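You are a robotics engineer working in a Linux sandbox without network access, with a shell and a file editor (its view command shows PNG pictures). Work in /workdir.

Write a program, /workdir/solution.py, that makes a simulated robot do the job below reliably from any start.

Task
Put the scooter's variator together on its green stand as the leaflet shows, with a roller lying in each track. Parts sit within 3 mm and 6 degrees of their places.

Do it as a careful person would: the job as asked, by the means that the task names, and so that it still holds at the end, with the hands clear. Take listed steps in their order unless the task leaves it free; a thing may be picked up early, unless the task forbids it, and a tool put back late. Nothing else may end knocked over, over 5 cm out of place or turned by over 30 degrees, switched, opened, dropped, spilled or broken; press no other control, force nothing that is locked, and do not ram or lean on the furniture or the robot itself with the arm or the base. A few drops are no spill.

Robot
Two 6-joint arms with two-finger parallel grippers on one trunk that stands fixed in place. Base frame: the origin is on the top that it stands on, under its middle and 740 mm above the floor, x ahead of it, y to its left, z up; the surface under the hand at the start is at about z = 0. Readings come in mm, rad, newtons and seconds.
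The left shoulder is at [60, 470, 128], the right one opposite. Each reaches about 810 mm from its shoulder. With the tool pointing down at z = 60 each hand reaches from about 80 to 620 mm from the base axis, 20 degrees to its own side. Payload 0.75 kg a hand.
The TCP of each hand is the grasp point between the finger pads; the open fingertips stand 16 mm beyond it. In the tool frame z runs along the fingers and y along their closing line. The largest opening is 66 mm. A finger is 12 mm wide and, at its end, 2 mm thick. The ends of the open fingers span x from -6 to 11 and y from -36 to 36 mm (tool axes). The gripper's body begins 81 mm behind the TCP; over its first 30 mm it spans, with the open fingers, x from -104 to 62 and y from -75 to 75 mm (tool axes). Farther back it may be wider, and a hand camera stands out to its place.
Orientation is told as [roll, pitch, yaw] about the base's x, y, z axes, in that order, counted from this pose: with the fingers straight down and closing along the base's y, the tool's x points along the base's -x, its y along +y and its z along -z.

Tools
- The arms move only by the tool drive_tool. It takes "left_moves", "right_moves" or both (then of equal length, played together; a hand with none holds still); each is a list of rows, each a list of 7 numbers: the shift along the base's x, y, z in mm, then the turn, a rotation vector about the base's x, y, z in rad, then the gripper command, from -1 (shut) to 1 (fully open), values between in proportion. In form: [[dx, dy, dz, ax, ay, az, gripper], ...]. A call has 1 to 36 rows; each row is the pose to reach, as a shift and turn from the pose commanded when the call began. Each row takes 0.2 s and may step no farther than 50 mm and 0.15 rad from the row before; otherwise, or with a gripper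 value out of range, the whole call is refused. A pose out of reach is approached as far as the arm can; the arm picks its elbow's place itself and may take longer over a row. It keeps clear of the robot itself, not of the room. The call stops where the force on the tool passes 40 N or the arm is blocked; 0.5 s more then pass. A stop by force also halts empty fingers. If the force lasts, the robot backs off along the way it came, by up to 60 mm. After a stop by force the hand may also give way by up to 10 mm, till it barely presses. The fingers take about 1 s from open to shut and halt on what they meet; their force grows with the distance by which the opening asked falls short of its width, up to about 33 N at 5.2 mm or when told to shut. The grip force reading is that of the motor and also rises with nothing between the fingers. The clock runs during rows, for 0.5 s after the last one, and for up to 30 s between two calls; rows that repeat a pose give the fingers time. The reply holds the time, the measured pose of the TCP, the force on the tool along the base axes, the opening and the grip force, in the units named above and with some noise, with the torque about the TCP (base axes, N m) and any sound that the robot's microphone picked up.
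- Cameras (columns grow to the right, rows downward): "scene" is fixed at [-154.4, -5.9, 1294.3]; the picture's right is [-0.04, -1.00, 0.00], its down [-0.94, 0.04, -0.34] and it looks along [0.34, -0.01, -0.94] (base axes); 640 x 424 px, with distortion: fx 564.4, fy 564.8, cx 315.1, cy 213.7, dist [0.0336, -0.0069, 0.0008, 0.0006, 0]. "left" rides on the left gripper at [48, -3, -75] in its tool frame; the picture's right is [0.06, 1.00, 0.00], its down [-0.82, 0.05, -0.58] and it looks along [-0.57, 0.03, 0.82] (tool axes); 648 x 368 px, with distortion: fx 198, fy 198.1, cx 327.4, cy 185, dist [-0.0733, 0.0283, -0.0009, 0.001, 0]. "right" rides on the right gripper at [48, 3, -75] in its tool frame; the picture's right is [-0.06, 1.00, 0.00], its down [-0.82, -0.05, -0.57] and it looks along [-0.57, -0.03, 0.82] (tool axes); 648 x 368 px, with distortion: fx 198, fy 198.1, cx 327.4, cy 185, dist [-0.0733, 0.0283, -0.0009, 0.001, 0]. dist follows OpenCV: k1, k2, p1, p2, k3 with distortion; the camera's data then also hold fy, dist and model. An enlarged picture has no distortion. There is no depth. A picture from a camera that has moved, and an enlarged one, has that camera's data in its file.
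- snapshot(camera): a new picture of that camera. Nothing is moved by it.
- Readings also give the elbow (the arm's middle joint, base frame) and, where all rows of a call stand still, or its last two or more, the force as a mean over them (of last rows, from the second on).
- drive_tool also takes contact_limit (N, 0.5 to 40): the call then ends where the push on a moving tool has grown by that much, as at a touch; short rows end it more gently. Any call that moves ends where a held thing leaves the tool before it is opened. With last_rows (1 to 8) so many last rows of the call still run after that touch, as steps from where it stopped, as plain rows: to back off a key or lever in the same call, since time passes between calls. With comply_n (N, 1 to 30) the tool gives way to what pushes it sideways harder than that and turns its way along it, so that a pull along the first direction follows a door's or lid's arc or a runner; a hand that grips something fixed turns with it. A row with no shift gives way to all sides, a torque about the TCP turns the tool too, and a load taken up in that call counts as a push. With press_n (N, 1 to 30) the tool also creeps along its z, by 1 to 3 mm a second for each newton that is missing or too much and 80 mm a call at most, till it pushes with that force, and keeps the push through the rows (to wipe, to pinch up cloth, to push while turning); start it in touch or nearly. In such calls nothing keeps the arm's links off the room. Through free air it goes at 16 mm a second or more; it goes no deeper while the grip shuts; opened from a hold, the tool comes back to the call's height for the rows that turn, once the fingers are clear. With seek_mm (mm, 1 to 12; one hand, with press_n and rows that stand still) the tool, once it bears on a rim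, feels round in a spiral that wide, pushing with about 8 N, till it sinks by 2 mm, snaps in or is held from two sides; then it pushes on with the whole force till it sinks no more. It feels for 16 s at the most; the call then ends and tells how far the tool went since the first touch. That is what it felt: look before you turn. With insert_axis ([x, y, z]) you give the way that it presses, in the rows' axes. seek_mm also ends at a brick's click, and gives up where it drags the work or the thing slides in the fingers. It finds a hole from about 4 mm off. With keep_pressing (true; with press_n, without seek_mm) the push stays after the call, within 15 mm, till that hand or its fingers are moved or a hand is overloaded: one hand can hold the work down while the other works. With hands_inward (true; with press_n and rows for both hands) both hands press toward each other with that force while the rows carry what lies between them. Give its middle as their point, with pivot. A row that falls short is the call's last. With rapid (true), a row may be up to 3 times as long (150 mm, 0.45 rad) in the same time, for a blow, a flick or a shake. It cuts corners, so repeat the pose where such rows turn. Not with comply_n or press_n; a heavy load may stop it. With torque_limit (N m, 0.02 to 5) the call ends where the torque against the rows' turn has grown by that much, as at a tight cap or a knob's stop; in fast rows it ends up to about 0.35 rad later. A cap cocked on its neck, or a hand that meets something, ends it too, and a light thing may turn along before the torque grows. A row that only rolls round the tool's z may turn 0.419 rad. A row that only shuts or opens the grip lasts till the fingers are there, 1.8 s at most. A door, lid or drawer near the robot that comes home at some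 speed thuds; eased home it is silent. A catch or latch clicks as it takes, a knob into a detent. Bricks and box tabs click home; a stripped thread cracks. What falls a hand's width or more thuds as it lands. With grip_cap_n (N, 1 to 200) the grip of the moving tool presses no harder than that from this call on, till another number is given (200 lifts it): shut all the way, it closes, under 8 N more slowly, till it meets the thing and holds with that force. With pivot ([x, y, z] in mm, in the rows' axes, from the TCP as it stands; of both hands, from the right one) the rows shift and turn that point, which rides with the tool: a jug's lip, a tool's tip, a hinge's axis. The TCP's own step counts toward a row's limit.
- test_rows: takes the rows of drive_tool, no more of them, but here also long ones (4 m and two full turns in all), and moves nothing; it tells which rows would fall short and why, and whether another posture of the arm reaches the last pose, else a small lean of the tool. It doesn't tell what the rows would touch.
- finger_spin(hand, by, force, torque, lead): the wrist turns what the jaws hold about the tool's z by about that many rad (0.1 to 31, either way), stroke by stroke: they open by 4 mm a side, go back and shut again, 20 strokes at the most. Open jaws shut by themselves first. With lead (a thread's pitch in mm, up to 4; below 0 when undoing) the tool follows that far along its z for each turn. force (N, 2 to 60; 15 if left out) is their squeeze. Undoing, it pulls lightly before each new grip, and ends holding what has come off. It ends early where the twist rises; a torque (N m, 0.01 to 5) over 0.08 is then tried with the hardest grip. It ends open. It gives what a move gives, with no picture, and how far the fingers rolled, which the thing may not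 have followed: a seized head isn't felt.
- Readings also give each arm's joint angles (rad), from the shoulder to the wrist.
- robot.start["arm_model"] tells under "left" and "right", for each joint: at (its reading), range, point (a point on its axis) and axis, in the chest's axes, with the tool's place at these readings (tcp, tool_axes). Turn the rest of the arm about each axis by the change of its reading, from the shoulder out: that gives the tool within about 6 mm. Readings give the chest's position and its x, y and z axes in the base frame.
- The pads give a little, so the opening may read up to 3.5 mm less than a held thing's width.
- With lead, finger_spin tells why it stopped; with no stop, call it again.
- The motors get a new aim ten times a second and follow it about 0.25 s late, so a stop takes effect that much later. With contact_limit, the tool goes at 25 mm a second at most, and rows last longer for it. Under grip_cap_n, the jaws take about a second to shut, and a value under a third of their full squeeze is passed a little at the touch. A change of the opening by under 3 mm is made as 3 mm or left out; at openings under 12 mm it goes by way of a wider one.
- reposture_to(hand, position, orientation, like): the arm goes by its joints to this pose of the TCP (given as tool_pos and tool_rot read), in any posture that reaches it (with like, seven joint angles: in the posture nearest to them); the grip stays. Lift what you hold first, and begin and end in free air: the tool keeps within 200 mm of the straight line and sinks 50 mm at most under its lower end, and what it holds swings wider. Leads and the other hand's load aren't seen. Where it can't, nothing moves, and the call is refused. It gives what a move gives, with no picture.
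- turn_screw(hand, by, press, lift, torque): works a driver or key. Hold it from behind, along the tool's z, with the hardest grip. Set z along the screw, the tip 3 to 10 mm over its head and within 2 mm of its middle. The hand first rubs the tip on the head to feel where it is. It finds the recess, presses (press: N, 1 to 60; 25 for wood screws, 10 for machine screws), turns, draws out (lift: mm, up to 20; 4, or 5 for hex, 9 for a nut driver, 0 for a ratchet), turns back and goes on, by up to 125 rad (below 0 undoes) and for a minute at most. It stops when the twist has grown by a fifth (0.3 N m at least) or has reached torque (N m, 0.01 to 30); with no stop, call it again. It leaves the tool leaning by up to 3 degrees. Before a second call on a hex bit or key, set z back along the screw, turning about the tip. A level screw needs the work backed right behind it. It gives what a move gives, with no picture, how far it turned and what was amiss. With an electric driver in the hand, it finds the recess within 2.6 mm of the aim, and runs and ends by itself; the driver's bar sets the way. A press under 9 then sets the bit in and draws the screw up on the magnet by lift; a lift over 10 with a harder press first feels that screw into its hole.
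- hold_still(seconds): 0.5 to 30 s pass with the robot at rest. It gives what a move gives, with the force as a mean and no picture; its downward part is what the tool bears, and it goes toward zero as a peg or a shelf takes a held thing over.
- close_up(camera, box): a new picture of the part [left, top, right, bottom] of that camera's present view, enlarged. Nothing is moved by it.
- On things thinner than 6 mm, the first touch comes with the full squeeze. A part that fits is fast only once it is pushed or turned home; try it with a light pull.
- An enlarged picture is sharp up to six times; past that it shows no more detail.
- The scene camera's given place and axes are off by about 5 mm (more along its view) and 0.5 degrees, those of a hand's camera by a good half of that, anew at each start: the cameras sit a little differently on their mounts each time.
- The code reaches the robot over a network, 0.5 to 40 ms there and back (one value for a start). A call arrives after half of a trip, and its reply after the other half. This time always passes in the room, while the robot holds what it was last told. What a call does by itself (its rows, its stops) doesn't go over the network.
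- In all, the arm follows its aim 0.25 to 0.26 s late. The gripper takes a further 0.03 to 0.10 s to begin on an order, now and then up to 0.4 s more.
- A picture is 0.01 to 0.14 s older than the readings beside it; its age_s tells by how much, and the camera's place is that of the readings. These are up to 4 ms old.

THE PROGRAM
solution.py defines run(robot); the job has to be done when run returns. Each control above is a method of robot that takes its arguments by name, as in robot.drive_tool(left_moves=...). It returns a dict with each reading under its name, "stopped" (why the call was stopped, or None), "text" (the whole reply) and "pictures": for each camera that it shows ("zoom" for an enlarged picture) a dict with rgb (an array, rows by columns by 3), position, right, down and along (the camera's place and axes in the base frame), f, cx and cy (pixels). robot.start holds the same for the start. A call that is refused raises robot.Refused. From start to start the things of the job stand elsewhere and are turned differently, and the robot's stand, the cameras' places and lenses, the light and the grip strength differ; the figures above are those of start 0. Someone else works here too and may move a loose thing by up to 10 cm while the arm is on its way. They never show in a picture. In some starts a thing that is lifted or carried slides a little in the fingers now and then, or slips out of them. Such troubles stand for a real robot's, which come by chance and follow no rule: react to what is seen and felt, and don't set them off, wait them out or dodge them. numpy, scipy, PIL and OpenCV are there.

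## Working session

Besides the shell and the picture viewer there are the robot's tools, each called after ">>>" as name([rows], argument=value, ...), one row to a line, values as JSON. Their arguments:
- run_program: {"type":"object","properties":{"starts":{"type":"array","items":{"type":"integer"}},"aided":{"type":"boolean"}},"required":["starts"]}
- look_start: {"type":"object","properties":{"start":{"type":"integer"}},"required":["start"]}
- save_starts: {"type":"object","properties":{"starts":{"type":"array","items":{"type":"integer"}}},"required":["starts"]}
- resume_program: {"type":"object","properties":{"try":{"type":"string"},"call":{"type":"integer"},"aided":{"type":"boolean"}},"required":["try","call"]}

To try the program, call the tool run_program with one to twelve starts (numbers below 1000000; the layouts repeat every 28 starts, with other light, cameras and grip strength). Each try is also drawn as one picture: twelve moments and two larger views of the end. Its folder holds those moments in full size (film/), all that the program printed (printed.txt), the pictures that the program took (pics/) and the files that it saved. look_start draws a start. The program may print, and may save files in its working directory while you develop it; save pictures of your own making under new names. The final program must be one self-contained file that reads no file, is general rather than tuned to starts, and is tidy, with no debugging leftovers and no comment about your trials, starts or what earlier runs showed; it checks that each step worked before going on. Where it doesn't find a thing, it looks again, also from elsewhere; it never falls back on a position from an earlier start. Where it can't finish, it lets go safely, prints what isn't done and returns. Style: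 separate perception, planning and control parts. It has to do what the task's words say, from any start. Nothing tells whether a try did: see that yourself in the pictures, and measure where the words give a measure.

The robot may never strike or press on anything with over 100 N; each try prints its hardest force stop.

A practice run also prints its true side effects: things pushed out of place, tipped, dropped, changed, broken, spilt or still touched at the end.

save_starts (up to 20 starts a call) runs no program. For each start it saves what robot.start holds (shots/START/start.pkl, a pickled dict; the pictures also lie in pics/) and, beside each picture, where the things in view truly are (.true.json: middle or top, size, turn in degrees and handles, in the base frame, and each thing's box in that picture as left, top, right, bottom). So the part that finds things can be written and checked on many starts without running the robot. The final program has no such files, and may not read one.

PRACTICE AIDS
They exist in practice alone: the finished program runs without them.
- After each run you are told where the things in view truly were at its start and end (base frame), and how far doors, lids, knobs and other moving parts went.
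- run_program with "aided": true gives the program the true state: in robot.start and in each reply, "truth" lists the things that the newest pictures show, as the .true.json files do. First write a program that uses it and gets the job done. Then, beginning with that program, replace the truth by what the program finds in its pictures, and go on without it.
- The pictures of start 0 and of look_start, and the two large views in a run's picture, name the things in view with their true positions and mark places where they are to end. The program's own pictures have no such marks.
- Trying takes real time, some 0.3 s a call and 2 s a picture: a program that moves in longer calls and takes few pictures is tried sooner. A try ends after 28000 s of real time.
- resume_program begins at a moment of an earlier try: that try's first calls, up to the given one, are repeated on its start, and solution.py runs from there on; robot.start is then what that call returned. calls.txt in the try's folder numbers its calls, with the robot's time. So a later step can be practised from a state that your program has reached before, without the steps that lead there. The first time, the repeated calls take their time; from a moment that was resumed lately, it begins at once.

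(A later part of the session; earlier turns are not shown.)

>>> run_program(starts=[0], aided=true)

```text
start 0: the program ran to its end; ended at 3 s after 8 calls; force stops 0; side effects: none; picture: runs/003_start0/film.png
truly, at the start (base frame, mm): pulley boss middle [300.0, -215.0, 28.0], turned -115.0 degrees; roller weight middle [125.0, -47.0, 9.0], turned -105.0 degrees; roller weight middle [213.0, -59.0, 18.0], turned 28.0 degrees; roller weight middle [228.0, 179.0, 18.0], turned -172.0 degrees; roller weight middle [268.0, 127.0, 18.0], turned 58.0 degrees; roller weight middle [210.0, -126.0, 18.0], turned 79.0 degrees; roller weight middle [331.0, 175.0, 18.0], turned -84.0 degrees; slide piece middle [363.0, 54.0, 17.0], turned -132.0 degrees; slide piece middle [498.0, 144.0, 8.0], turned 158.0 degrees; slide piece middle [460.0, 137.0, 17.0], turned -14.0 degrees; ramp plate middle [310.0, -295.0, 23.0], turned -90.0 degrees; thrust collar middle [453.0, -13.0, 13.0], turned -127.0 degrees; variator pulley middle [325.0, -80.0, 47.0], turned -90.0 degrees; variator job board middle [340.0, -80.0, 15.0], turned -90.0 degrees; leaflet middle [619.0, -114.0, 133.0], turned -92.0 degrees
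truly, at the end (base frame, mm): pulley boss middle [300.0, -215.0, 28.0], turned -115.0 degrees; roller weight middle [125.0, -47.0, 9.0], turned -105.0 degrees; roller weight middle [213.0, -59.0, 18.0], turned 28.0 degrees; roller weight middle [228.0, 179.0, 18.0], turned -172.0 degrees; roller weight middle [268.0, 127.0, 18.0], turned 58.0 degrees; roller weight middle [210.0, -126.0, 18.0], turned 79.0 degrees; roller weight middle [331.0, 175.0, 18.0], turned -84.0 degrees; slide piece middle [363.0, 54.0, 17.0], turned -132.0 degrees; slide piece middle [498.0, 144.0, 8.0], turned 158.0 degrees; slide piece middle [460.0, 137.0, 17.0], turned -14.0 degrees; ramp plate middle [310.0, -295.0, 23.0], turned -90.0 degrees; thrust collar middle [453.0, -13.0, 13.0], turned -127.0 degrees; yellow cloth middle [304.0, -577.0, 20.0], its own corners [[372.0, -480.0, 1.0], [299.0, -541.0, 1.0], [166.0, -579.0, 1.0], [406.0, -653.0, 1.0]], 32% lying open; variator pulley middle [325.0, -80.0, 47.0], turned -90.0 degrees; variator job board middle [340.0, -80.0, 15.0], turned -90.0 degrees

right_width: 65.9
right_gripper_force: 0.0
right_joint angles: [0.653, -0.494, 0.0, 1.834, 0.002, 1.813, 0.646]
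right_elbow: [-10.9, -524.1, 420.0]
left joints allow a turn about the tool's z of: [3.142, -2.793]
right joints allow a turn about the tool's z of: [2.269, -3.665]
chest position: [-0.1, 0.2, 128.0]
chest axes: [[1.0, 0.0, 0.0], [0.0, 1.0, 0.0], [0.0, 0.0, 1.0]]
6.08 times; it has an f, cx and cy of its own {'position': array([-154.4,   -5.9, 1294.3]), 'right': array([-0.0412, -0.9991,  0.    ]), 'down': array([-0.941 ,  0.0388, -0.3361]), 'along': array([ 0.3358, -0.0139, -0.9418]), 'f': 3429.5, 'cx': 381.3, 'cy': 1232.7, 'age_s': 0.03, 'rgb': (422, 640, 3)}
6.07 times; it has an f, cx and cy of its own {'position': array([-154.4,   -5.9, 1294.3]), 'right': array([-0.0412, -0.9991,  0.    ]), 'down': array([-0.941 ,  0.0388, -0.3361]), 'along': array([ 0.3358, -0.0139, -0.9418]), 'f': 3425.5, 'cx': -193.1, 'cy': 1230.8, 'age_s': 0.027, 'rgb': (422, 640, 3)}
6.40 times; it has an f, cx and cy of its own {'position': array([-154.4,   -5.9, 1294.3]), 'right': array([-0.0412, -0.9991,  0.    ]), 'down': array([-0.941 ,  0.0388, -0.3361]), 'along': array([ 0.3358, -0.0139, -0.9418]), 'f': 3614.2, 'cx': 384.4, 'cy': 921.8, 'age_s': 0.023, 'rgb': (422, 640, 3)}
6.42 times; it has an f, cx and cy of its own {'position': array([-154.4,   -5.9, 1294.3]), 'right': array([-0.0412, -0.9991,  0.    ]), 'down': array([-0.941 ,  0.0388, -0.3361]), 'along': array([ 0.3358, -0.0139, -0.9418]), 'f': 3623.0, 'cx': -223.5, 'cy': 923.0, 'age_s': 0.02, 'rgb': (422, 640, 3)}
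5.64 times; it has an f, cx and cy of its own {'position': array([-154.4,   -5.9, 1294.3]), 'right': array([-0.0412, -0.9991,  0.    ]), 'down': array([-0.941 ,  0.0388, -0.3361]), 'along': array([ 0.3358, -0.0139, -0.9418]), 'f': 3181.4, 'cx': 179.7, 'cy': 274.1, 'age_s': 0.05, 'rgb': (422, 640, 3)}
8.03 times; it has an f, cx and cy of its own {'position': array([-154.4,   -5.9, 1294.3]), 'right': array([-0.0412, -0.9991,  0.    ]), 'down': array([-0.941 ,  0.0388, -0.3361]), 'along': array([ 0.3358, -0.0139, -0.9418]), 'f': 4531.6, 'cx': -520.6, 'cy': 280.9, 'age_s': 0.047, 'rgb': (422, 640, 3)}
6.04 times; it has an f, cx and cy of its own {'position': array([-154.4,   -5.9, 1294.3]), 'right': array([-0.0412, -0.9991,  0.    ]), 'down': array([-0.941 ,  0.0388, -0.3361]), 'along': array([ 0.3358, -0.0139, -0.9418]), 'f': 3409.7, 'cx': 531.8, 'cy': 504.9, 'age_s': 0.043, 'rgb': (422, 640, 3)}
```

View /tmp/m0.png

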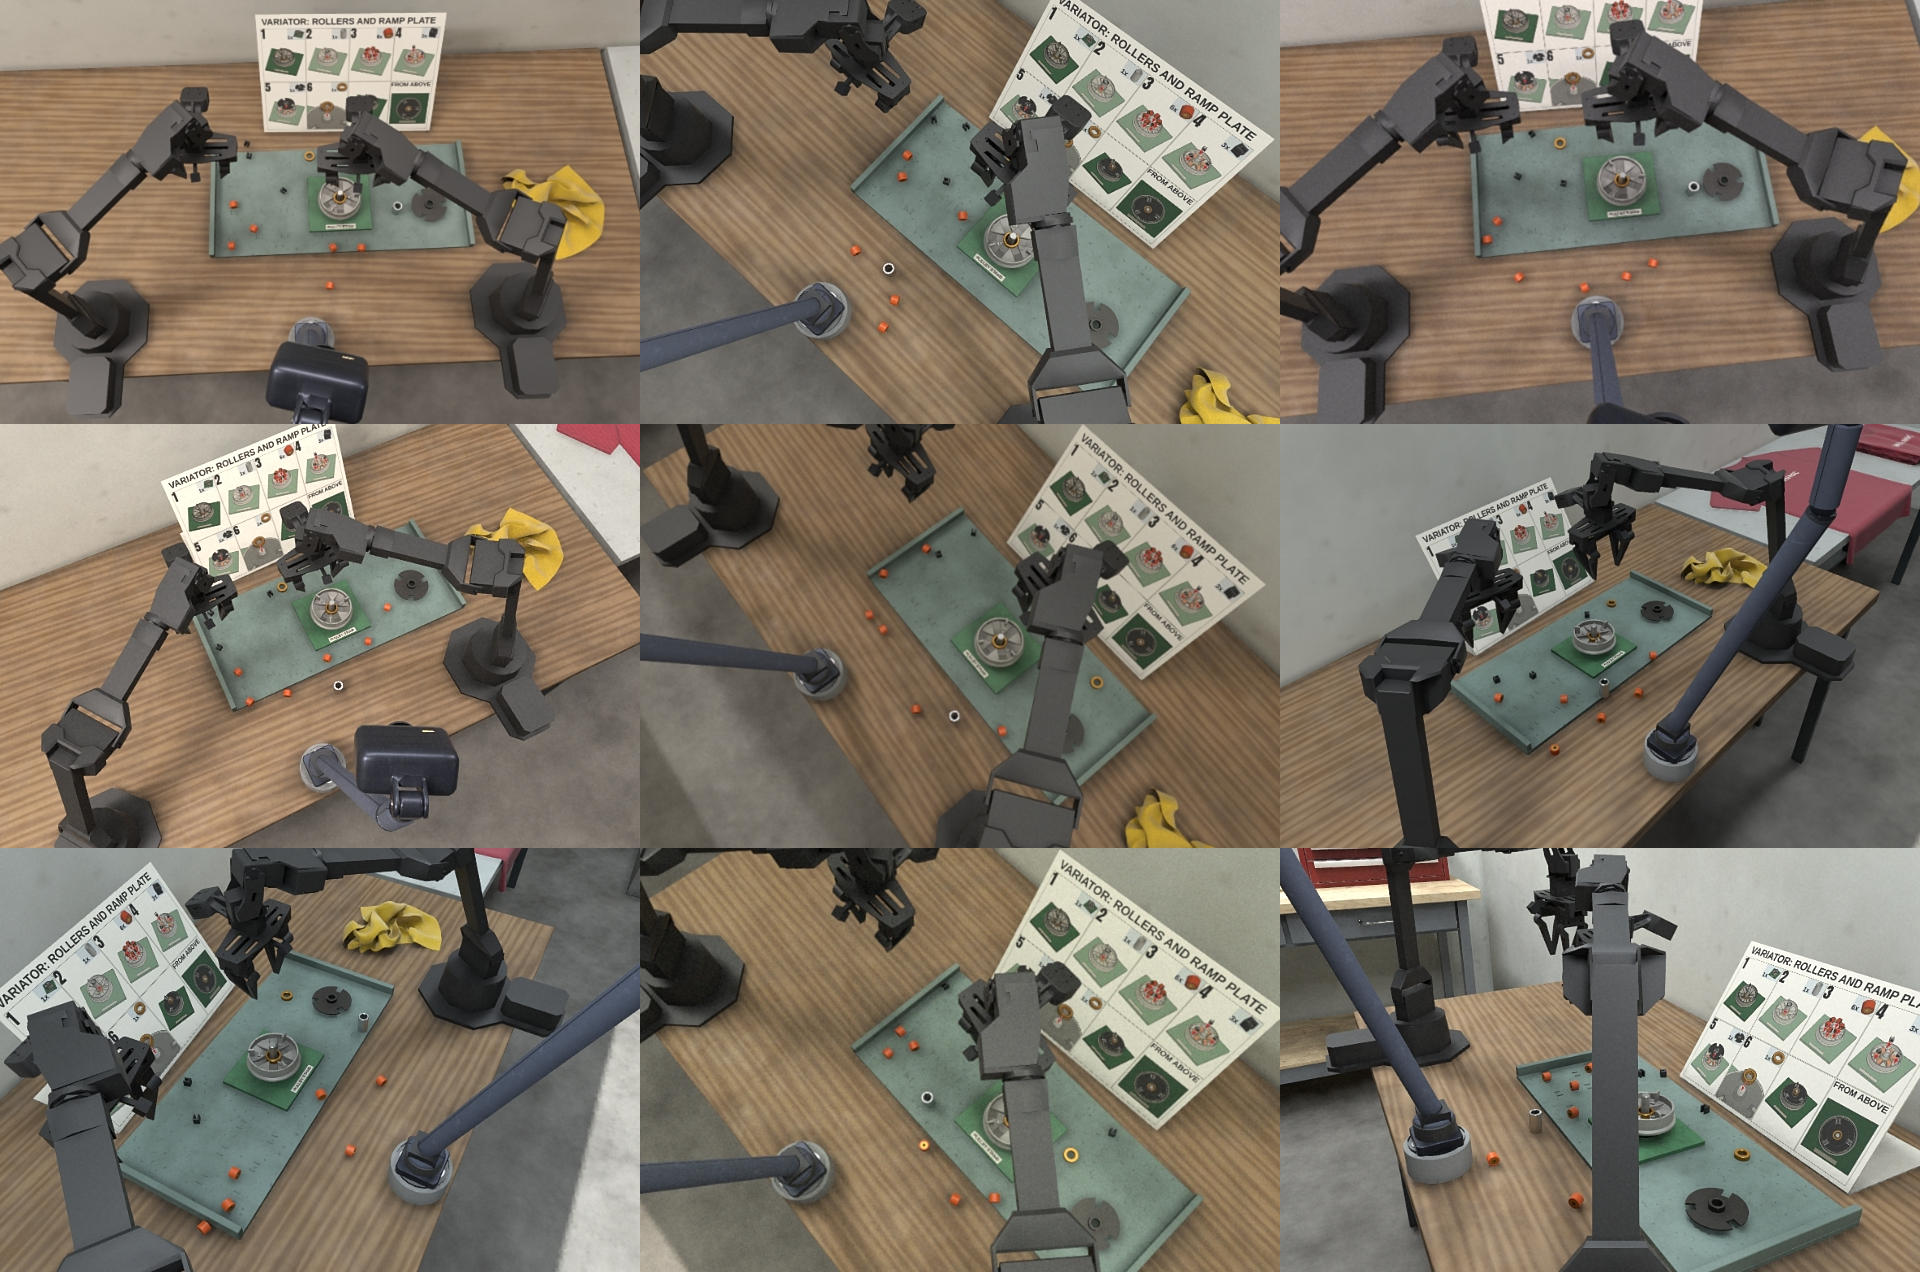

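```bash
cd /workdir; ls -R runs/003_start0; cat runs/003_start0/printed.txt | head -30; cat runs/003_start0/calls.txt; python3 -c "
import cv2,glob,numpy as np
f=sorted(glob.glob('runs/003_start0/pics/*zoom*.png'));print(f)
i=[cv2.imread(x) for x in f]
cv2.imwrite('/tmp/l.png',np.vstack([np.hstack(i[0:2]),np.hstack(i[2:4])]))
cv2.imwrite('/tmp/l2.png',np.hstack(i[4:7]))
"
```

```text
runs/003_start0:
calls.txt
film
film.png
pics
printed.txt
solution.py

runs/003_start0/film:
00_0s.png
01_0s.png
02_0s.png
03_0s.png
04_0s.png
05_0s.png
06_3s.png
07_3s.png
08_3s.png
09_3s.png
10_3s.png
11_3s.png

runs/003_start0/pics:
000_left.json
000_left.png
000_right.json
000_right.png
000_scene.json
000_scene.png
002_zoom.json
002_zoom.png
003_zoom.json
003_zoom.png
004_zoom.json
004_zoom.png
005_zoom.json
005_zoom.png
006_zoom.json
006_zoom.png
007_zoom.json
007_zoom.png
008_zoom.json
008_zoom.png
time_s: 2.6
left_tool_pos: [248.9, 439.6, 292.1]
left_tool_rot: [-0.002, 0.007, 0.002]
left_force: [5.4, -1.7, 4.3]
left_moment: [-0.08, -0.12, 0.1]
left_width: 65.9
left_gripper_force: 0.1
left_joint angles: [0.157, -0.522, 0.0, 1.843, 0.002, 1.827, 0.159]
left_elbow: [-36.9, 485.0, 418.2]
right_tool_pos: [218.7, -348.5, 289.1]
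right_tool_rot: [-0.007, 0.011, 0.007]
right_force: [2.1, 4.2, 4.3]
right_moment: [0.11, -0.05, -0.12]
right_width: 65.9
right_gripper_force: 0.0
right_joint angles: [0.653, -0.494, 0.0, 1.834, 0.002, 1.813, 0.646]
right_elbow: [-10.9, -524.1, 420.0]
left joints allow a turn about the tool's z of: [3.142, -2.793]
right joints allow a turn about the tool's z of: [2.269, -3.665]
chest position: [-0.1, 0.2, 128.0]
chest axes: [[1.0, 0.0, 0.0], [0.0, 1.0, 0.0], [0.0, 0.0, 1.0]]
6.08 times; it has an f, cx and cy of its own {'position': array([-154.4,   -5.9, 1294.3]), 'right': array([-0.0412, -0.9991,  0.    ]), 'down': array([-0.941 ,  0.0388, -0.3361]), 'along': array([ 0.3358, -0.0139, -0.9418]), 'f': 3429.5, 'cx': 381.3, 'cy': 1232.7, 'age_s': 0.03, 'rgb': (422, 640, 3)}
6.07 times; it has an f, cx and cy of its own {'position': array([-154.4,   -5.9, 1294.3]), 'right': array([-0.0412, -0.9991,  0.    ]), 'down': array([-0.941 ,  0.0388, -0.3361]), 'along': array([ 0.3358, -0.0139, -0.9418]), 'f': 3425.5, 'cx': -193.1, 'cy': 1230.8, 'age_s': 0.027, 'rgb': (422, 640, 3)}
6.40 times; it has an f, cx and cy of its own {'position': array([-154.4,   -5.9, 1294.3]), 'right': array([-0.0412, -0.9991,  0.    ]), 'down': array([-0.941 ,  0.0388, -0.3361]), 'along': array([ 0.3358, -0.0139, -0.9418]), 'f': 3614.2, 'cx': 384.4, 'cy': 921.8, 'age_s': 0.023, 'rgb': (422, 640, 3)}
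6.42 times; it has an f, cx and cy of its own {'position': array([-154.4,   -5.9, 1294.3]), 'right': array([-0.0412, -0.9991,  0.    ]), 'down': array([-0.941 ,  0.0388, -0.3361]), 'along': array([ 0.3358, -0.0139, -0.9418]), 'f': 3623.0, 'cx': -223.5, 'cy': 923.0, 'age_s': 0.02, 'rgb': (422, 640, 3)}
5.64 times; it has an f, cx and cy of its own {'position': array([-154.4,   -5.9, 1294.3]), 'right': array([-0.0412, -0.9991,  0.    ]), 'down': array([-0.941 ,  0.0388, -0.3361]), 'along': array([ 0.3358, -0.0139, -0.9418]), 'f': 3181.4, 'cx': 179.7, 'cy': 274.1, 'age_s': 0.05, 'rgb': (422, 640, 3)}
8.03 times; it has an f, cx and cy of its own {'position': array([-154.4,   -5.9, 1294.3]), 'right': array([-0.0412, -0.9991,  0.    ]), 'down': array([-0.941 ,  0.0388, -0.3361]), 'along': array([ 0.3358, -0.0139, -0.9418]), 'f': 4531.6, 'cx': -520.6, 'cy': 280.9, 'age_s': 0.047, 'rgb': (422, 640, 3)}
6.04 times; it has an f, cx and cy of its own {'position': array([-154.4,   -5.9, 1294.3]), 'right': array([-0.0412, -0.9991,  0.    ]), 'down': array([-0.941 ,  0.0388, -0.3361]), 'along': array([ 0.3358, -0.0139, -0.9418]), 'f': 3409.7, 'cx': 531.8, 'cy': 504.9, 'age_s': 0.043, 'rgb': (422, 640, 3)}
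1 2.6 s drive_tool
2 2.6 s close_up
3 2.6 s close_up
4 2.6 s close_up
5 2.7 s close_up
6 2.7 s close_up
7 2.7 s close_up
8 2.8 s close_up
['runs/003_start0/pics/002_zoom.png', 'runs/003_start0/pics/003_zoom.png', 'runs/003_start0/pics/004_zoom.png', 'runs/003_start0/pics/005_zoom.png', 'runs/003_start0/pics/006_zoom.png', 'runs/003_start0/pics/007_zoom.png', 'runs/003_start0/pics/008_zoom.png']
```

View /tmp/l.png

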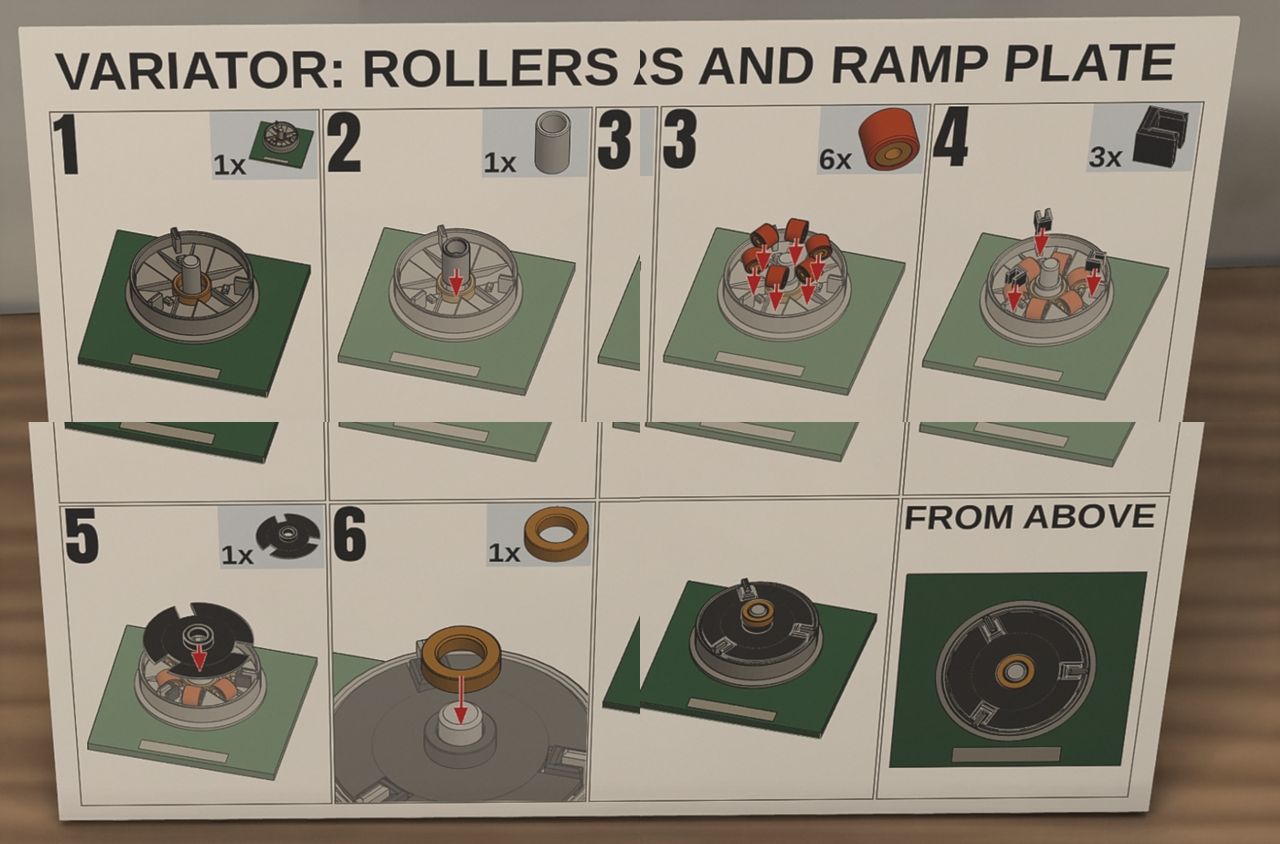

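View /tmp/l2.png

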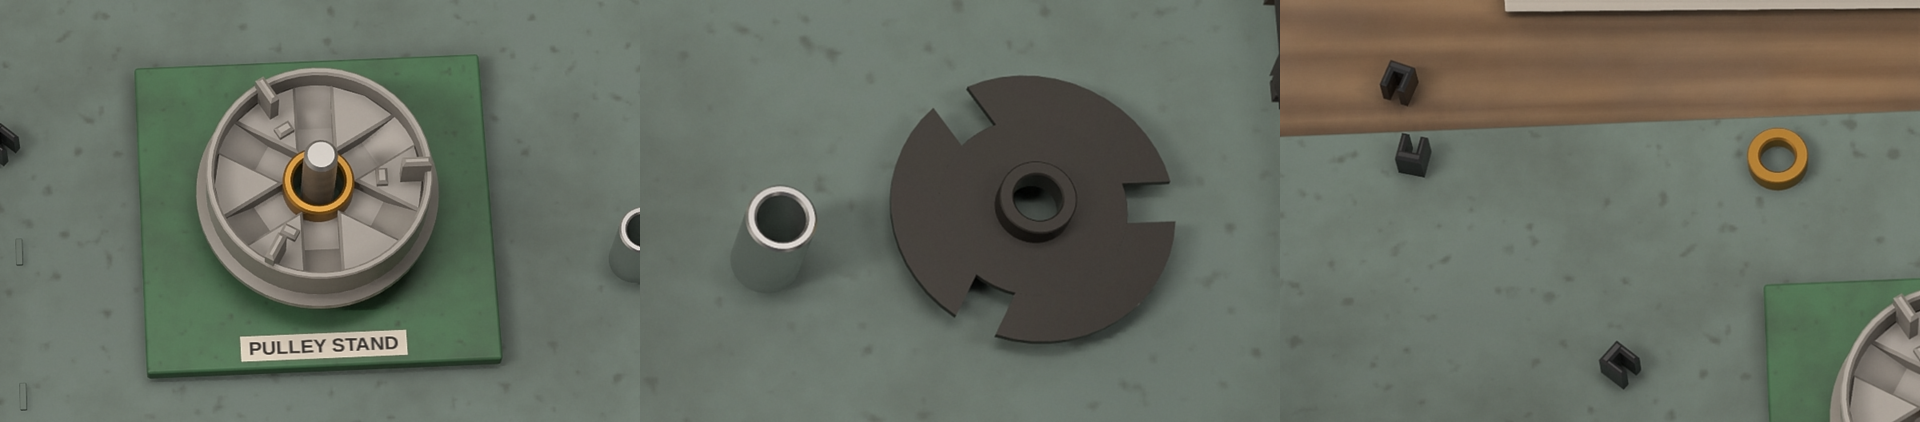

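View /workdir/runs/003_start0/film.png

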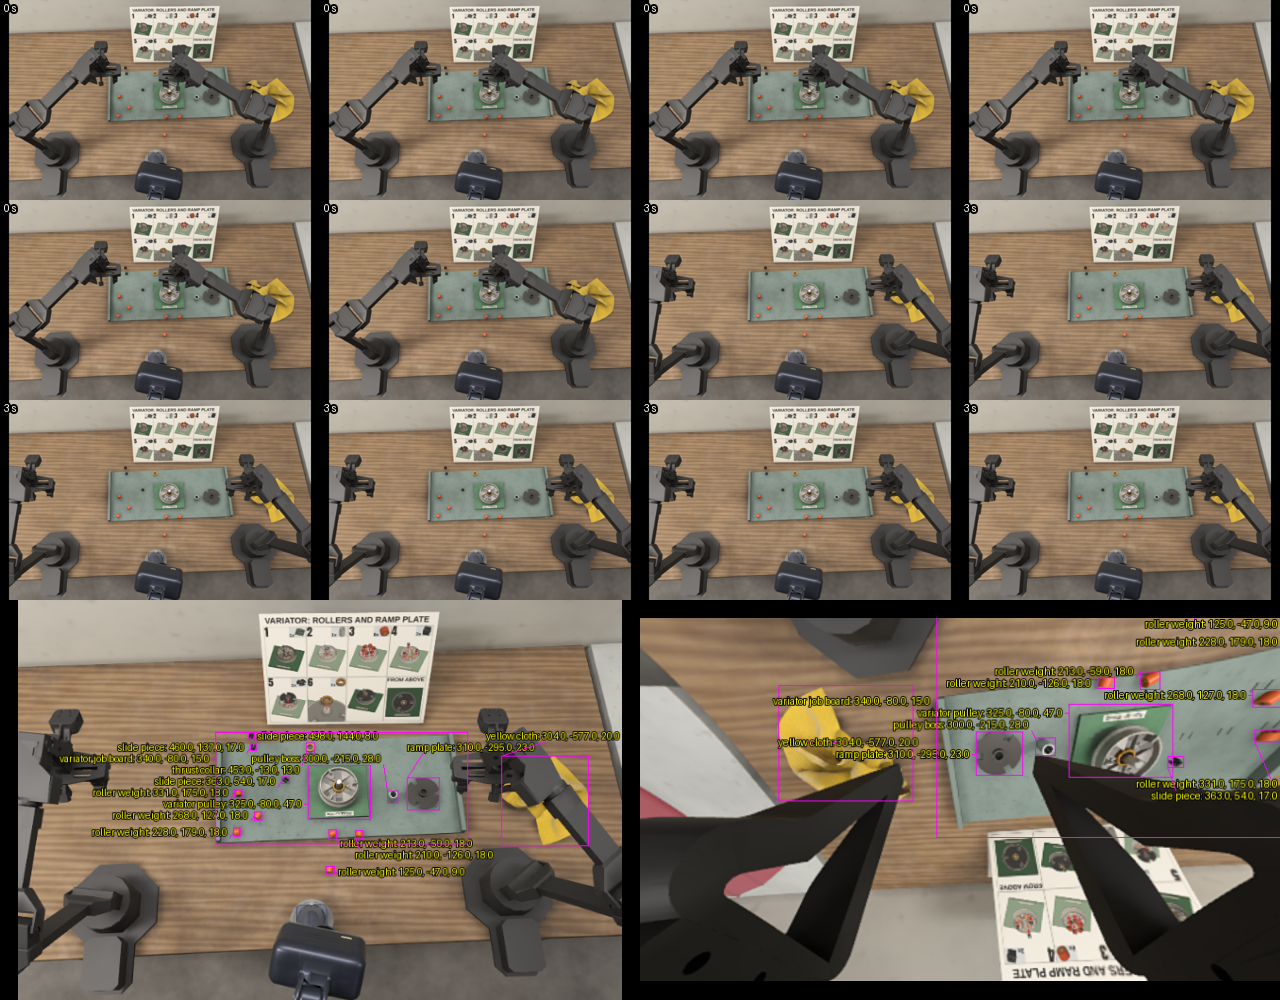

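```bash
cd /workdir; mkdir -p dev; cat > dev/basic.py <<'E'
import numpy as np, pickle
from scipy.spatial.transform import Rotation as Rot
R0=np.diag([-1.,1,-1])
def rpy2R(r): return Rot.from_euler('xyz',r).as_matrix()@R0
class Arm:
    def __init__(s,robot,side):
        s.robot=robot; s.side=side; s.r=robot.start
        s.p=np.array(s.r[side+'_tool_pos'],float); s.R=rpy2R(s.r[side+'_tool_rot']); s.g=1
    def pose(s): return np.array(s.r[s.side+'_tool_pos'],float), rpy2R(s.r[s.side+'_tool_rot'])
    def go(s,p,R=None,g=None,step=40,hold=0,**kw):
        R=s.R if R is None else R
        g=s.g if g is None else g
        d=np.array(p,float)-s.p; w=Rot.from_matrix(R@s.R.T).as_rotvec()
        n=int(max(1,np.ceil(np.linalg.norm(d)/step),np.ceil(np.linalg.norm(w)/.14)))
        rows=[list(d*i/n)+list(w*i/n)+[g] for i in range(1,n+1)]
        rows+=[rows[-1]]*hold
        s.r=s.robot.drive_tool(**{s.side+'_moves':rows},**kw)
        s.p=np.array(p,float); s.R=R; s.g=g
        return s.r
E
cat > solution.py <<'E'
import sys,os; sys.path.insert(0,'/workdir/dev')
from basic import *
def run(robot):
    print(os.getcwd(), robot.start['truth'][:2] if isinstance(robot.start['truth'],list) else robot.start['truth'])
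    print([x for x in dir(robot) if not x.startswith('_')])
    L=Arm(robot,'left'); R=Arm(robot,'right')
    log=[]
    def shot(a,boxes):
        print(a.p, a.pose()[0], a.r[a.side+'_tool_rot'], a.r[a.side+'_force'], a.r['stopped'])
        log.append(robot.snapshot(camera=a.side))
        for b in boxes: log.append(robot.close_up(camera=a.side,box=b))
    L.go([300,250,280])
    R.go([345,-80,125],R0)
    shot(R,[[200,60,456,230]])
    R.go([385,-80,135],rpy2R([0,-.45,0]))
    shot(R,[[200,60,456,230]])
    R.go([320,-80,200],rpy2R([0,0,1.2]))
    R.go([325,-70,125],rpy2R([0,0,1.2]))
    shot(R,[[200,60,456,230]])
    R.go([325,-70,200],rpy2R([0,0,0]))
    R.go([310,-295,200],rpy2R([0,0,0]))
    R.go([320,-295,70],rpy2R([0,0,0]))
    shot(R,[[200,60,456,230]])
    R.go([320,-295,200],rpy2R([0,0,0]))
    L.go([363,54,150],R0)
    L.go([373,54,55],R0)
    shot(L,[[274,110,382,180]])
    L.go([373,54,55],rpy2R([0,0,0.84]))
    shot(L,[[274,110,382,180]])
    L.go([373,54,55],rpy2R([0,0,-1.2]))
    shot(L,[[274,110,382,180]])
    L.go([373,54,55],rpy2R([0,0,-2.3]))
    shot(L,[[274,110,382,180]])
    L.go([373,54,155],rpy2R([0,0,0]))
    L.go([373,54,155],g=-1,hold=5)
    print(L.r['text'])
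    shot(L,[[254,140,402,240]])
    pickle.dump(log,open('log.pkl','wb'))
E
```

```text
(no output)
```

>>> run_program(starts=[0], aided=true)

```text
start 0: the program ran to its end; ended at 32 s after 34 calls; force stops 0; side effects: none; picture: runs/004_start0/film.png
truly, at the start (base frame, mm): pulley boss middle [300.0, -215.0, 28.0], turned -115.0 degrees; roller weight middle [125.0, -47.0, 9.0], turned -105.0 degrees; roller weight middle [213.0, -59.0, 18.0], turned 28.0 degrees; roller weight middle [228.0, 179.0, 18.0], turned -172.0 degrees; roller weight middle [268.0, 127.0, 18.0], turned 58.0 degrees; roller weight middle [210.0, -126.0, 18.0], turned 79.0 degrees; roller weight middle [331.0, 175.0, 18.0], turned -84.0 degrees; slide piece middle [363.0, 54.0, 17.0], turned -132.0 degrees; slide piece middle [498.0, 144.0, 8.0], turned 158.0 degrees; slide piece middle [460.0, 137.0, 17.0], turned -14.0 degrees; ramp plate middle [310.0, -295.0, 23.0], turned -90.0 degrees; thrust collar middle [453.0, -13.0, 13.0], turned -127.0 degrees; variator pulley middle [325.0, -80.0, 47.0], turned -90.0 degrees; variator job board middle [340.0, -80.0, 15.0], turned -90.0 degrees; leaflet middle [619.0, -114.0, 133.0], turned -92.0 degrees
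truly, at the end (base frame, mm): pulley boss middle [300.0, -215.0, 28.0], turned -115.0 degrees; roller weight middle [125.0, -47.0, 9.0], turned -105.0 degrees; roller weight middle [213.0, -59.0, 18.0], turned 28.0 degrees; roller weight middle [228.0, 179.0, 18.0], turned -172.0 degrees; roller weight middle [268.0, 127.0, 18.0], turned 58.0 degrees; roller weight middle [210.0, -126.0, 18.0], turned 79.0 degrees; roller weight middle [331.0, 175.0, 18.0], turned -84.0 degrees; slide piece middle [363.0, 54.0, 17.0], turned -132.0 degrees; slide piece middle [460.0, 137.0, 17.0], turned -14.0 degrees; ramp plate middle [310.0, -295.0, 23.0], turned -90.0 degrees; thrust collar middle [453.0, -13.0, 13.0], turned -127.0 degrees; variator pulley middle [325.0, -80.0, 47.0], turned -90.0 degrees; variator job board middle [340.0, -80.0, 15.0], turned -90.0 degrees; leaflet middle [619.0, -114.0, 133.0], turned -92.0 degrees; yellow cloth middle [304.0, -577.0, 20.0], its own corners [[372.0, -480.0, 1.0], [299.0, -541.0, 1.0], [166.0, -579.0, 1.0], [406.0, -653.0, 1.0]], 32% lying open
/workdir/runs/004_start0 [{'name': 'pulley boss', 'centre': [300.0, -215.0, 28.0], 'size': [21.0, 21.0, 38.0], 'yaw': -115.0, 'tilt': 0, 'foot_top_z': [9.0, 47.0]}, {'name': 'roller weight', 'centre': [125.0, -47.0, 9.0], 'size': [18.0, 14.0, 18.0], 'yaw': -105.0, 'tilt': 0, 'foot_top_z': [0.0, 18.0]}]
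['Refused', 'start']
[345. -80. 125.] [342. -81. 129.] [0.007, 0.0, -0.004] [-0.2, 0.8, 2.9] None
[385. -80. 135.] [384.1 -83.  125.6] [-0.012, -0.433, 0.007] [7.7, 8.5, 0.5] None
[325. -70. 125.] [323.1 -72.2 130. ] [0.023, 0.003, 1.199] [0.1, 0.4, 2.2] None
[ 320. -295.   70.] [ 317.6 -296.2   76.4] [0.012, -0.005, -0.002] [0.1, 1.1, 3.0] None
[373.  54.  55.] [368.7  51.7  60.8] [-0.006, -0.007, -0.003] [1.2, -1.6, 3.4] None
[373.  54.  55.] [370.3  56.2  53.9] [0.003, -0.021, 0.831] [-1.4, 1.3, 1.7] None
[373.  54.  55.] [367.9  55.7  52.4] [-0.019, 0.005, -1.196] [-1.5, 2.9, 0.7] None
[373.  54.  55.] [368.4  57.   52.4] [-0.04, -0.009, -2.297] [-2.6, 3.0, 0.9] None
time_s: 31.7
left_tool_pos: [372.7, 56.7, 140.9]
left_tool_rot: [0.018, 0.012, 0.0]
left_force: [4.4, -6.8, 0.0]
left_mean force: [4.29, -5.14, -1.25]
left_moment: [0.1, 0.03, -0.06]
left_width: 0.0
left_gripper_force: 24.2
left_joint angles: [0.923, 0.62, 0.0, 0.942, 0.0, 1.602, 0.922]
left_elbow: [194.1, 291.9, 337.9]
right_tool_pos: [316.5, -297.2, 198.1]
right_tool_rot: [0.003, 0.012, 0.0]
right_force: [0.4, 1.1, -1.7]
right_mean force: [0.94, 0.91, -1.61]
right_moment: [0.05, -0.05, 0.04]
right_width: 65.9
right_gripper_force: 0.0
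right_joint angles: [0.586, -0.152, 0.0, 1.843, 0.01, 1.461, 0.583]
right_elbow: [71.1, -463.0, 434.1]
left joints allow a turn about the tool's z of: [3.84, -2.094]
chest position: [-0.1, 0.2, 128.0]
chest axes: [[1.0, 0.0, 0.0], [0.0, 1.0, 0.0], [0.0, 0.0, 1.0]]
[373.  54. 155.] [372.7  56.7 140.9] [0.018, 0.012, 0.0] [4.4, -6.8, 0.0] None
```

```bash
cd /workdir; ls runs/004_start0/pics | tr '\n' ' '; cat > dev/mont.py <<'E'
import cv2,sys,numpy as np,glob
def mont(files,out,cols=2,w=None,scale=1):
    ims=[cv2.imread(f) if isinstance(f,str) else f for f in files]
    if scale!=1: ims=[cv2.resize(i,None,fx=scale,fy=scale,interpolation=cv2.INTER_AREA if scale<1 else cv2.INTER_CUBIC) for i in ims]
    H=max(i.shape[0] for i in ims); W=max(i.shape[1] for i in ims)
    rows=-(-len(ims)//cols)
    M=np.zeros((rows*H,cols*W,3),np.uint8)
    for k,i in enumerate(ims):
        i=i.copy()
        if isinstance(files[k],str): cv2.putText(i,files[k].split('/')[-1][:-4],(3,14),0,.5,(0,255,255),1)
        M[k//cols*H:k//cols*H+i.shape[0],k%cols*W:k%cols*W+i.shape[1]]=i
    cv2.imwrite(out,M)
if __name__=='__main__':
    mont(sys.argv[4:],sys.argv[1],int(sys.argv[2]),scale=float(sys.argv[3]))
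E
f=$(ls runs/004_start0/pics/*.png | grep -v 000_); python3 dev/mont.py /tmp/a.png 2 1 $(echo $f | cut -d' ' -f1-8);  python3 dev/mont.py /tmp/b.png 2 1 $(echo $f | cut -d' ' -f9-)
```

```text
000_left.json 000_left.png 000_right.json 000_right.png 000_scene.json 000_scene.png 003_right.json 003_right.png 004_zoom.json 004_zoom.png 006_right.json 006_right.png 007_zoom.json 007_zoom.png 011_right.json 011_right.png 012_zoom.json 012_zoom.png 017_right.json 017_right.png 018_zoom.json 018_zoom.png 023_left.json 023_left.png 024_zoom.json 024_zoom.png 026_left.json 026_left.png 027_zoom.json 027_zoom.png 030_left.json 030_left.png 031_zoom.json 031_zoom.png 033_left.json 033_left.png 034_zoom.json 034_zoom.png 038_left.json 038_left.png 039_zoom.json 039_zoom.png 
```

View /tmp/a.png

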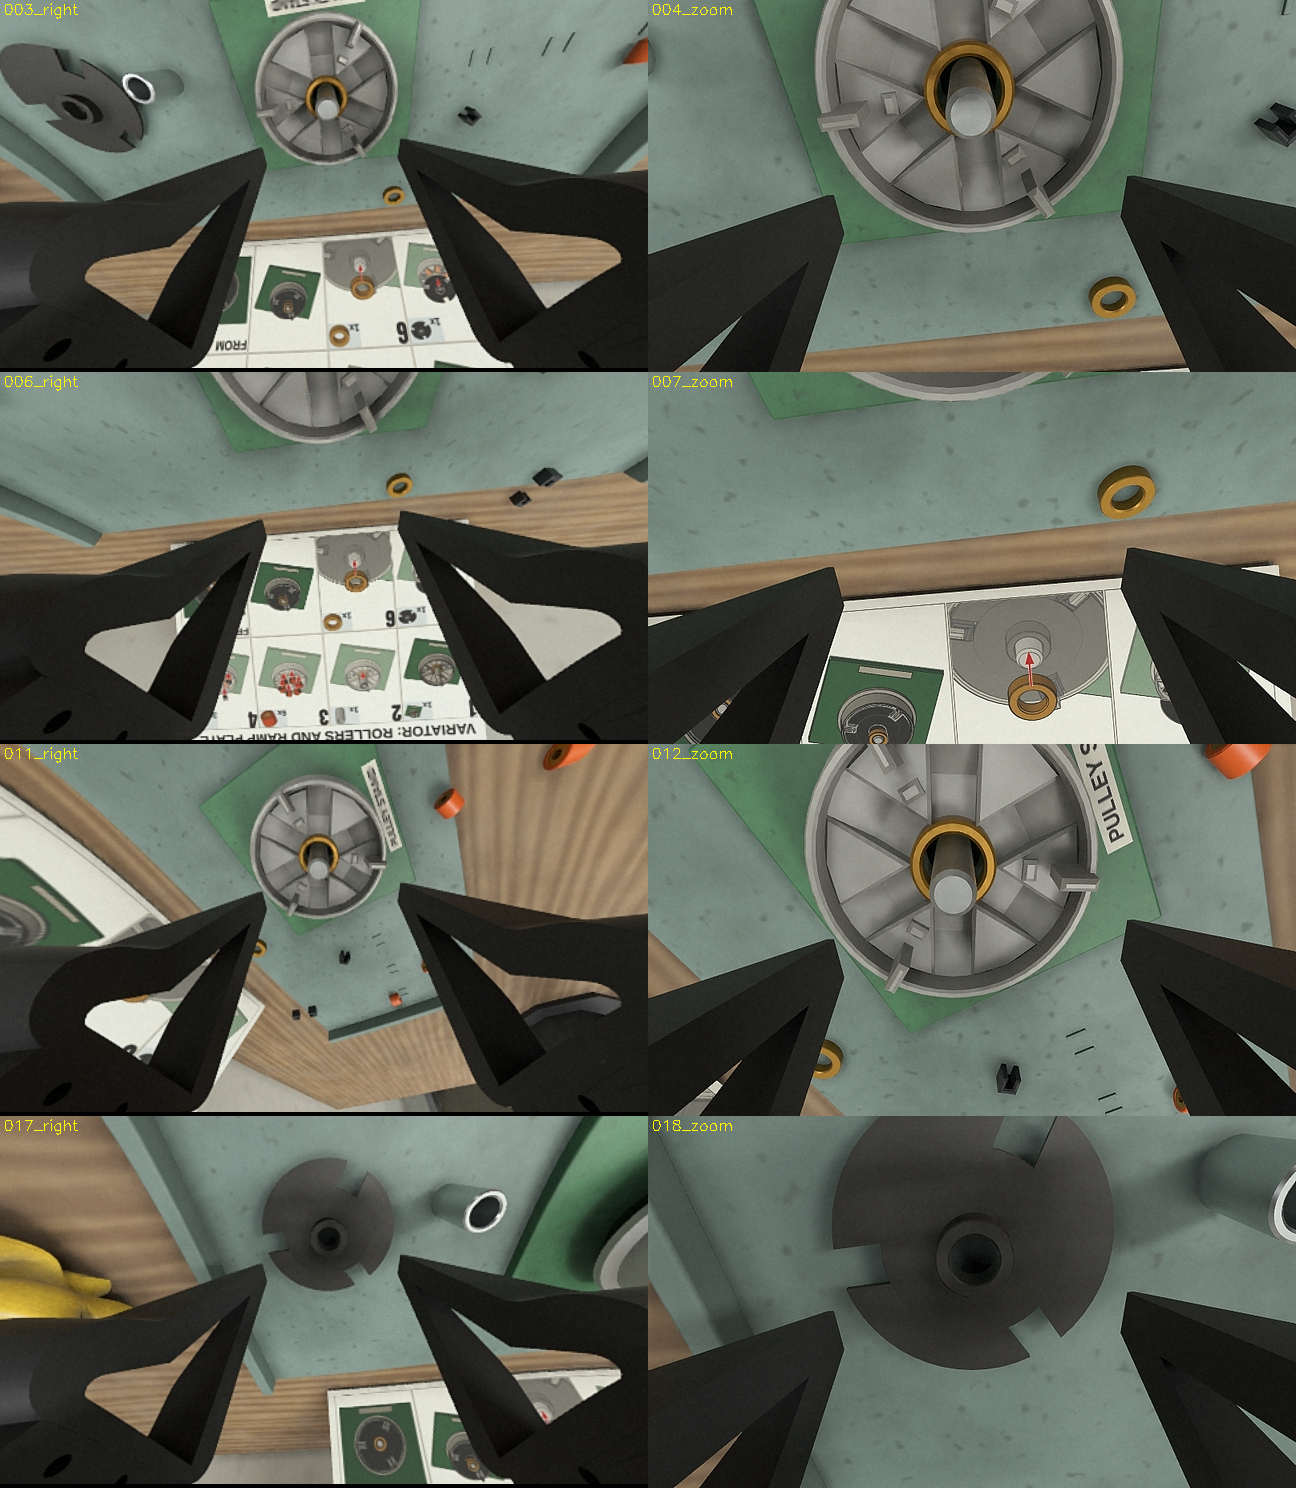

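View /tmp/b.png

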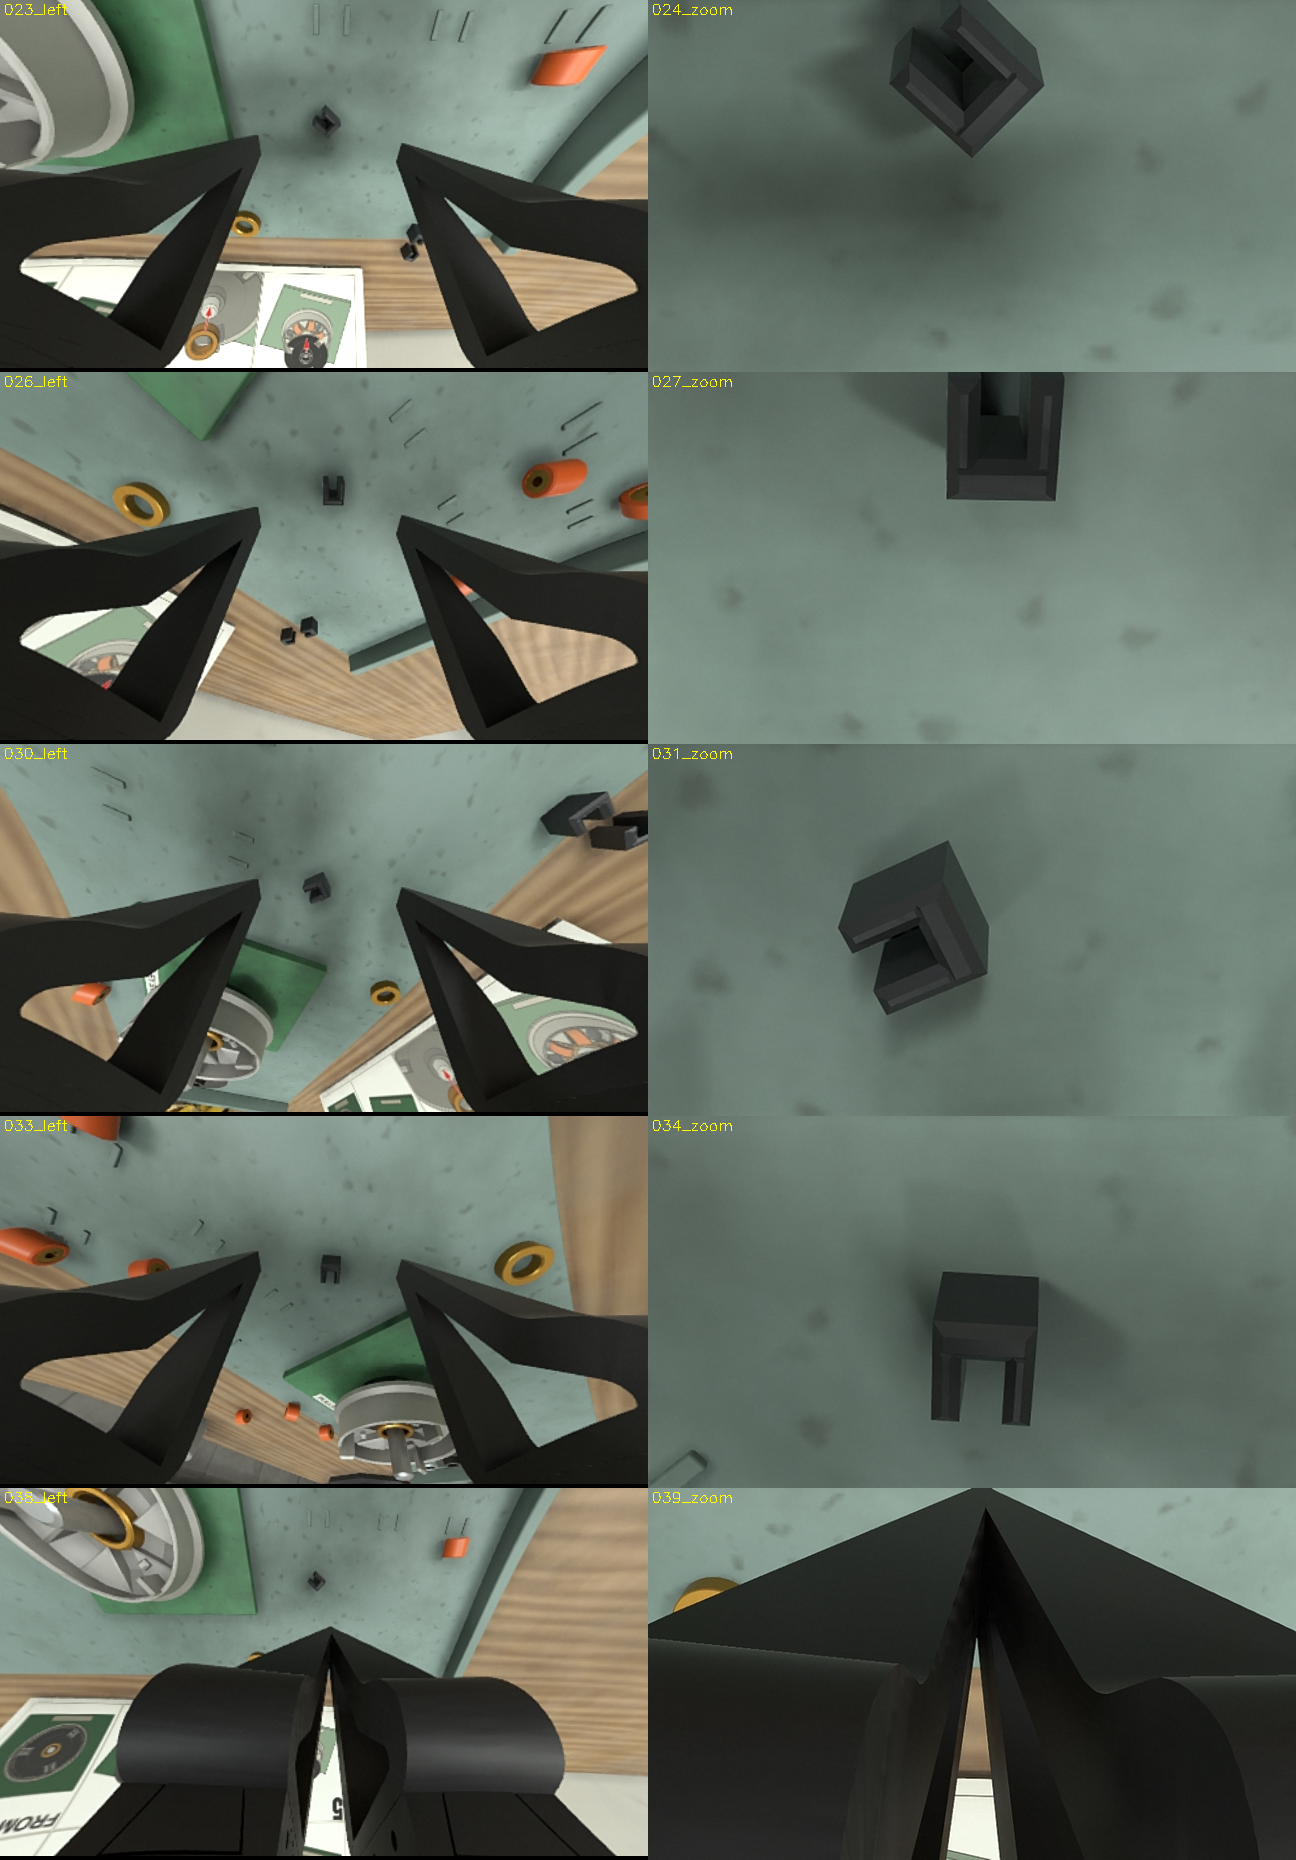

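```bash
cd /workdir; cat >> dev/basic.py <<'E'
def look_pose(target,az,el,dist,a=np.radians(15),side='right'):
    az,el=np.radians(az),np.radians(el)
    pitch=-(np.pi/2-el-a)
    R=Rot.from_euler('z',az).as_matrix()@Rot.from_euler('y',pitch).as_matrix()@R0
    d=np.array([np.cos(az)*np.cos(el),np.sin(az)*np.cos(el),-np.sin(el)])
    return np.array(target)-dist*d-R@np.array([48,3 if side=='right' else -3,-75]),R
def project(pic,P):
    d=np.atleast_2d(P)-pic['position']
    x=d@pic['right']/(d@pic['along']); y=d@pic['down']/(d@pic['along'])
    if 'dist' in pic:
        k1,k2,p1,p2,k3=pic['dist']; r2=x*x+y*y; f=1+k1*r2+k2*r2*r2
        x,y=x*f+2*p1*x*y+p2*(r2+2*x*x),y*f+p1*(r2+2*y*y)+2*p2*x*y
    return np.c_[pic['cx']+pic['f']*x,pic['cy']+pic.get('fy',pic['f'])*y]
E
cat > solution.py <<'E'
import sys,os,time; sys.path.insert(0,'/workdir/dev')
from basic import *
def run(robot):
    L=Arm(robot,'left'); R=Arm(robot,'right')
    log=[]
    def view(a,name,t,az,el,dist,half,aa=15):
        p,Rm=look_pose(t,az,el,dist,np.radians(aa),a.side)
        a.go([a.p[0],a.p[1],max(a.p[2],140)])
        a.go([p[0],p[1],max(p[2],140)],Rm)
        a.go(p,Rm,hold=2)
        t0=time.time()
        s=robot.snapshot(camera=a.side); pic=s['pictures'][a.side]
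        u,v=project(pic,t)[0]; h=half/dist*198
        b=[u-h*648/368,v-h,u+h*648/368,v+h]
        z=robot.close_up(camera=a.side,box=[int(np.clip(x,0,m)) for x,m in zip(b,(648,368,648,368))])
        print(name,p.round(),a.pose()[0],a.r['stopped'],round(time.time()-t0,1),z['text'])
        log.append((name,a.r,s,z))
    L.go([300,300,280])
    C=[325,-80,52]
    view(R,'pulley',C,0,80,150,60,10)
    view(R,'pulley',C,0,55,150,60)
    view(R,'pulley',C,45,35,170,60,25)
    view(R,'pulley',C,90,60,150,60)
    view(R,'pulley',C,135,50,150,60)
    view(R,'pulley',C,90,20,200,60,30)
    view(R,'rib',[325,-115,58],90,55,130,25)
    view(R,'rib',[325,-115,58],20,50,130,25)
    view(R,'rib',[356,-62,58],30,45,140,25)
    view(R,'plate',[310,-295,22],0,20,170,35,30)
    view(R,'plate',[310,-295,22],60,50,150,45,20)
    view(R,'boss',[300,-215,28],20,35,140,30,25)
    view(R,'roller',[210,-126,18],60,45,130,22,20)
    view(R,'collar',[453,-13,13],20,45,130,22,20)
    R.go([R.p[0],R.p[1],200])
    R.go([250,-300,250],R0)
    view(L,'pulley',C,-90,55,150,60)
    view(L,'pulley',C,-150,45,160,60,20)
    view(L,'slide',[363,54,17],-42,35,125,18,22)
    view(L,'slide',[363,54,17],-132,35,125,18,22)
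    view(L,'leaf',[600,-265,200],-40,10,400,60,30)
    pickle.dump(log,open('log.pkl','wb'))
E
```

```text
(no output)
```

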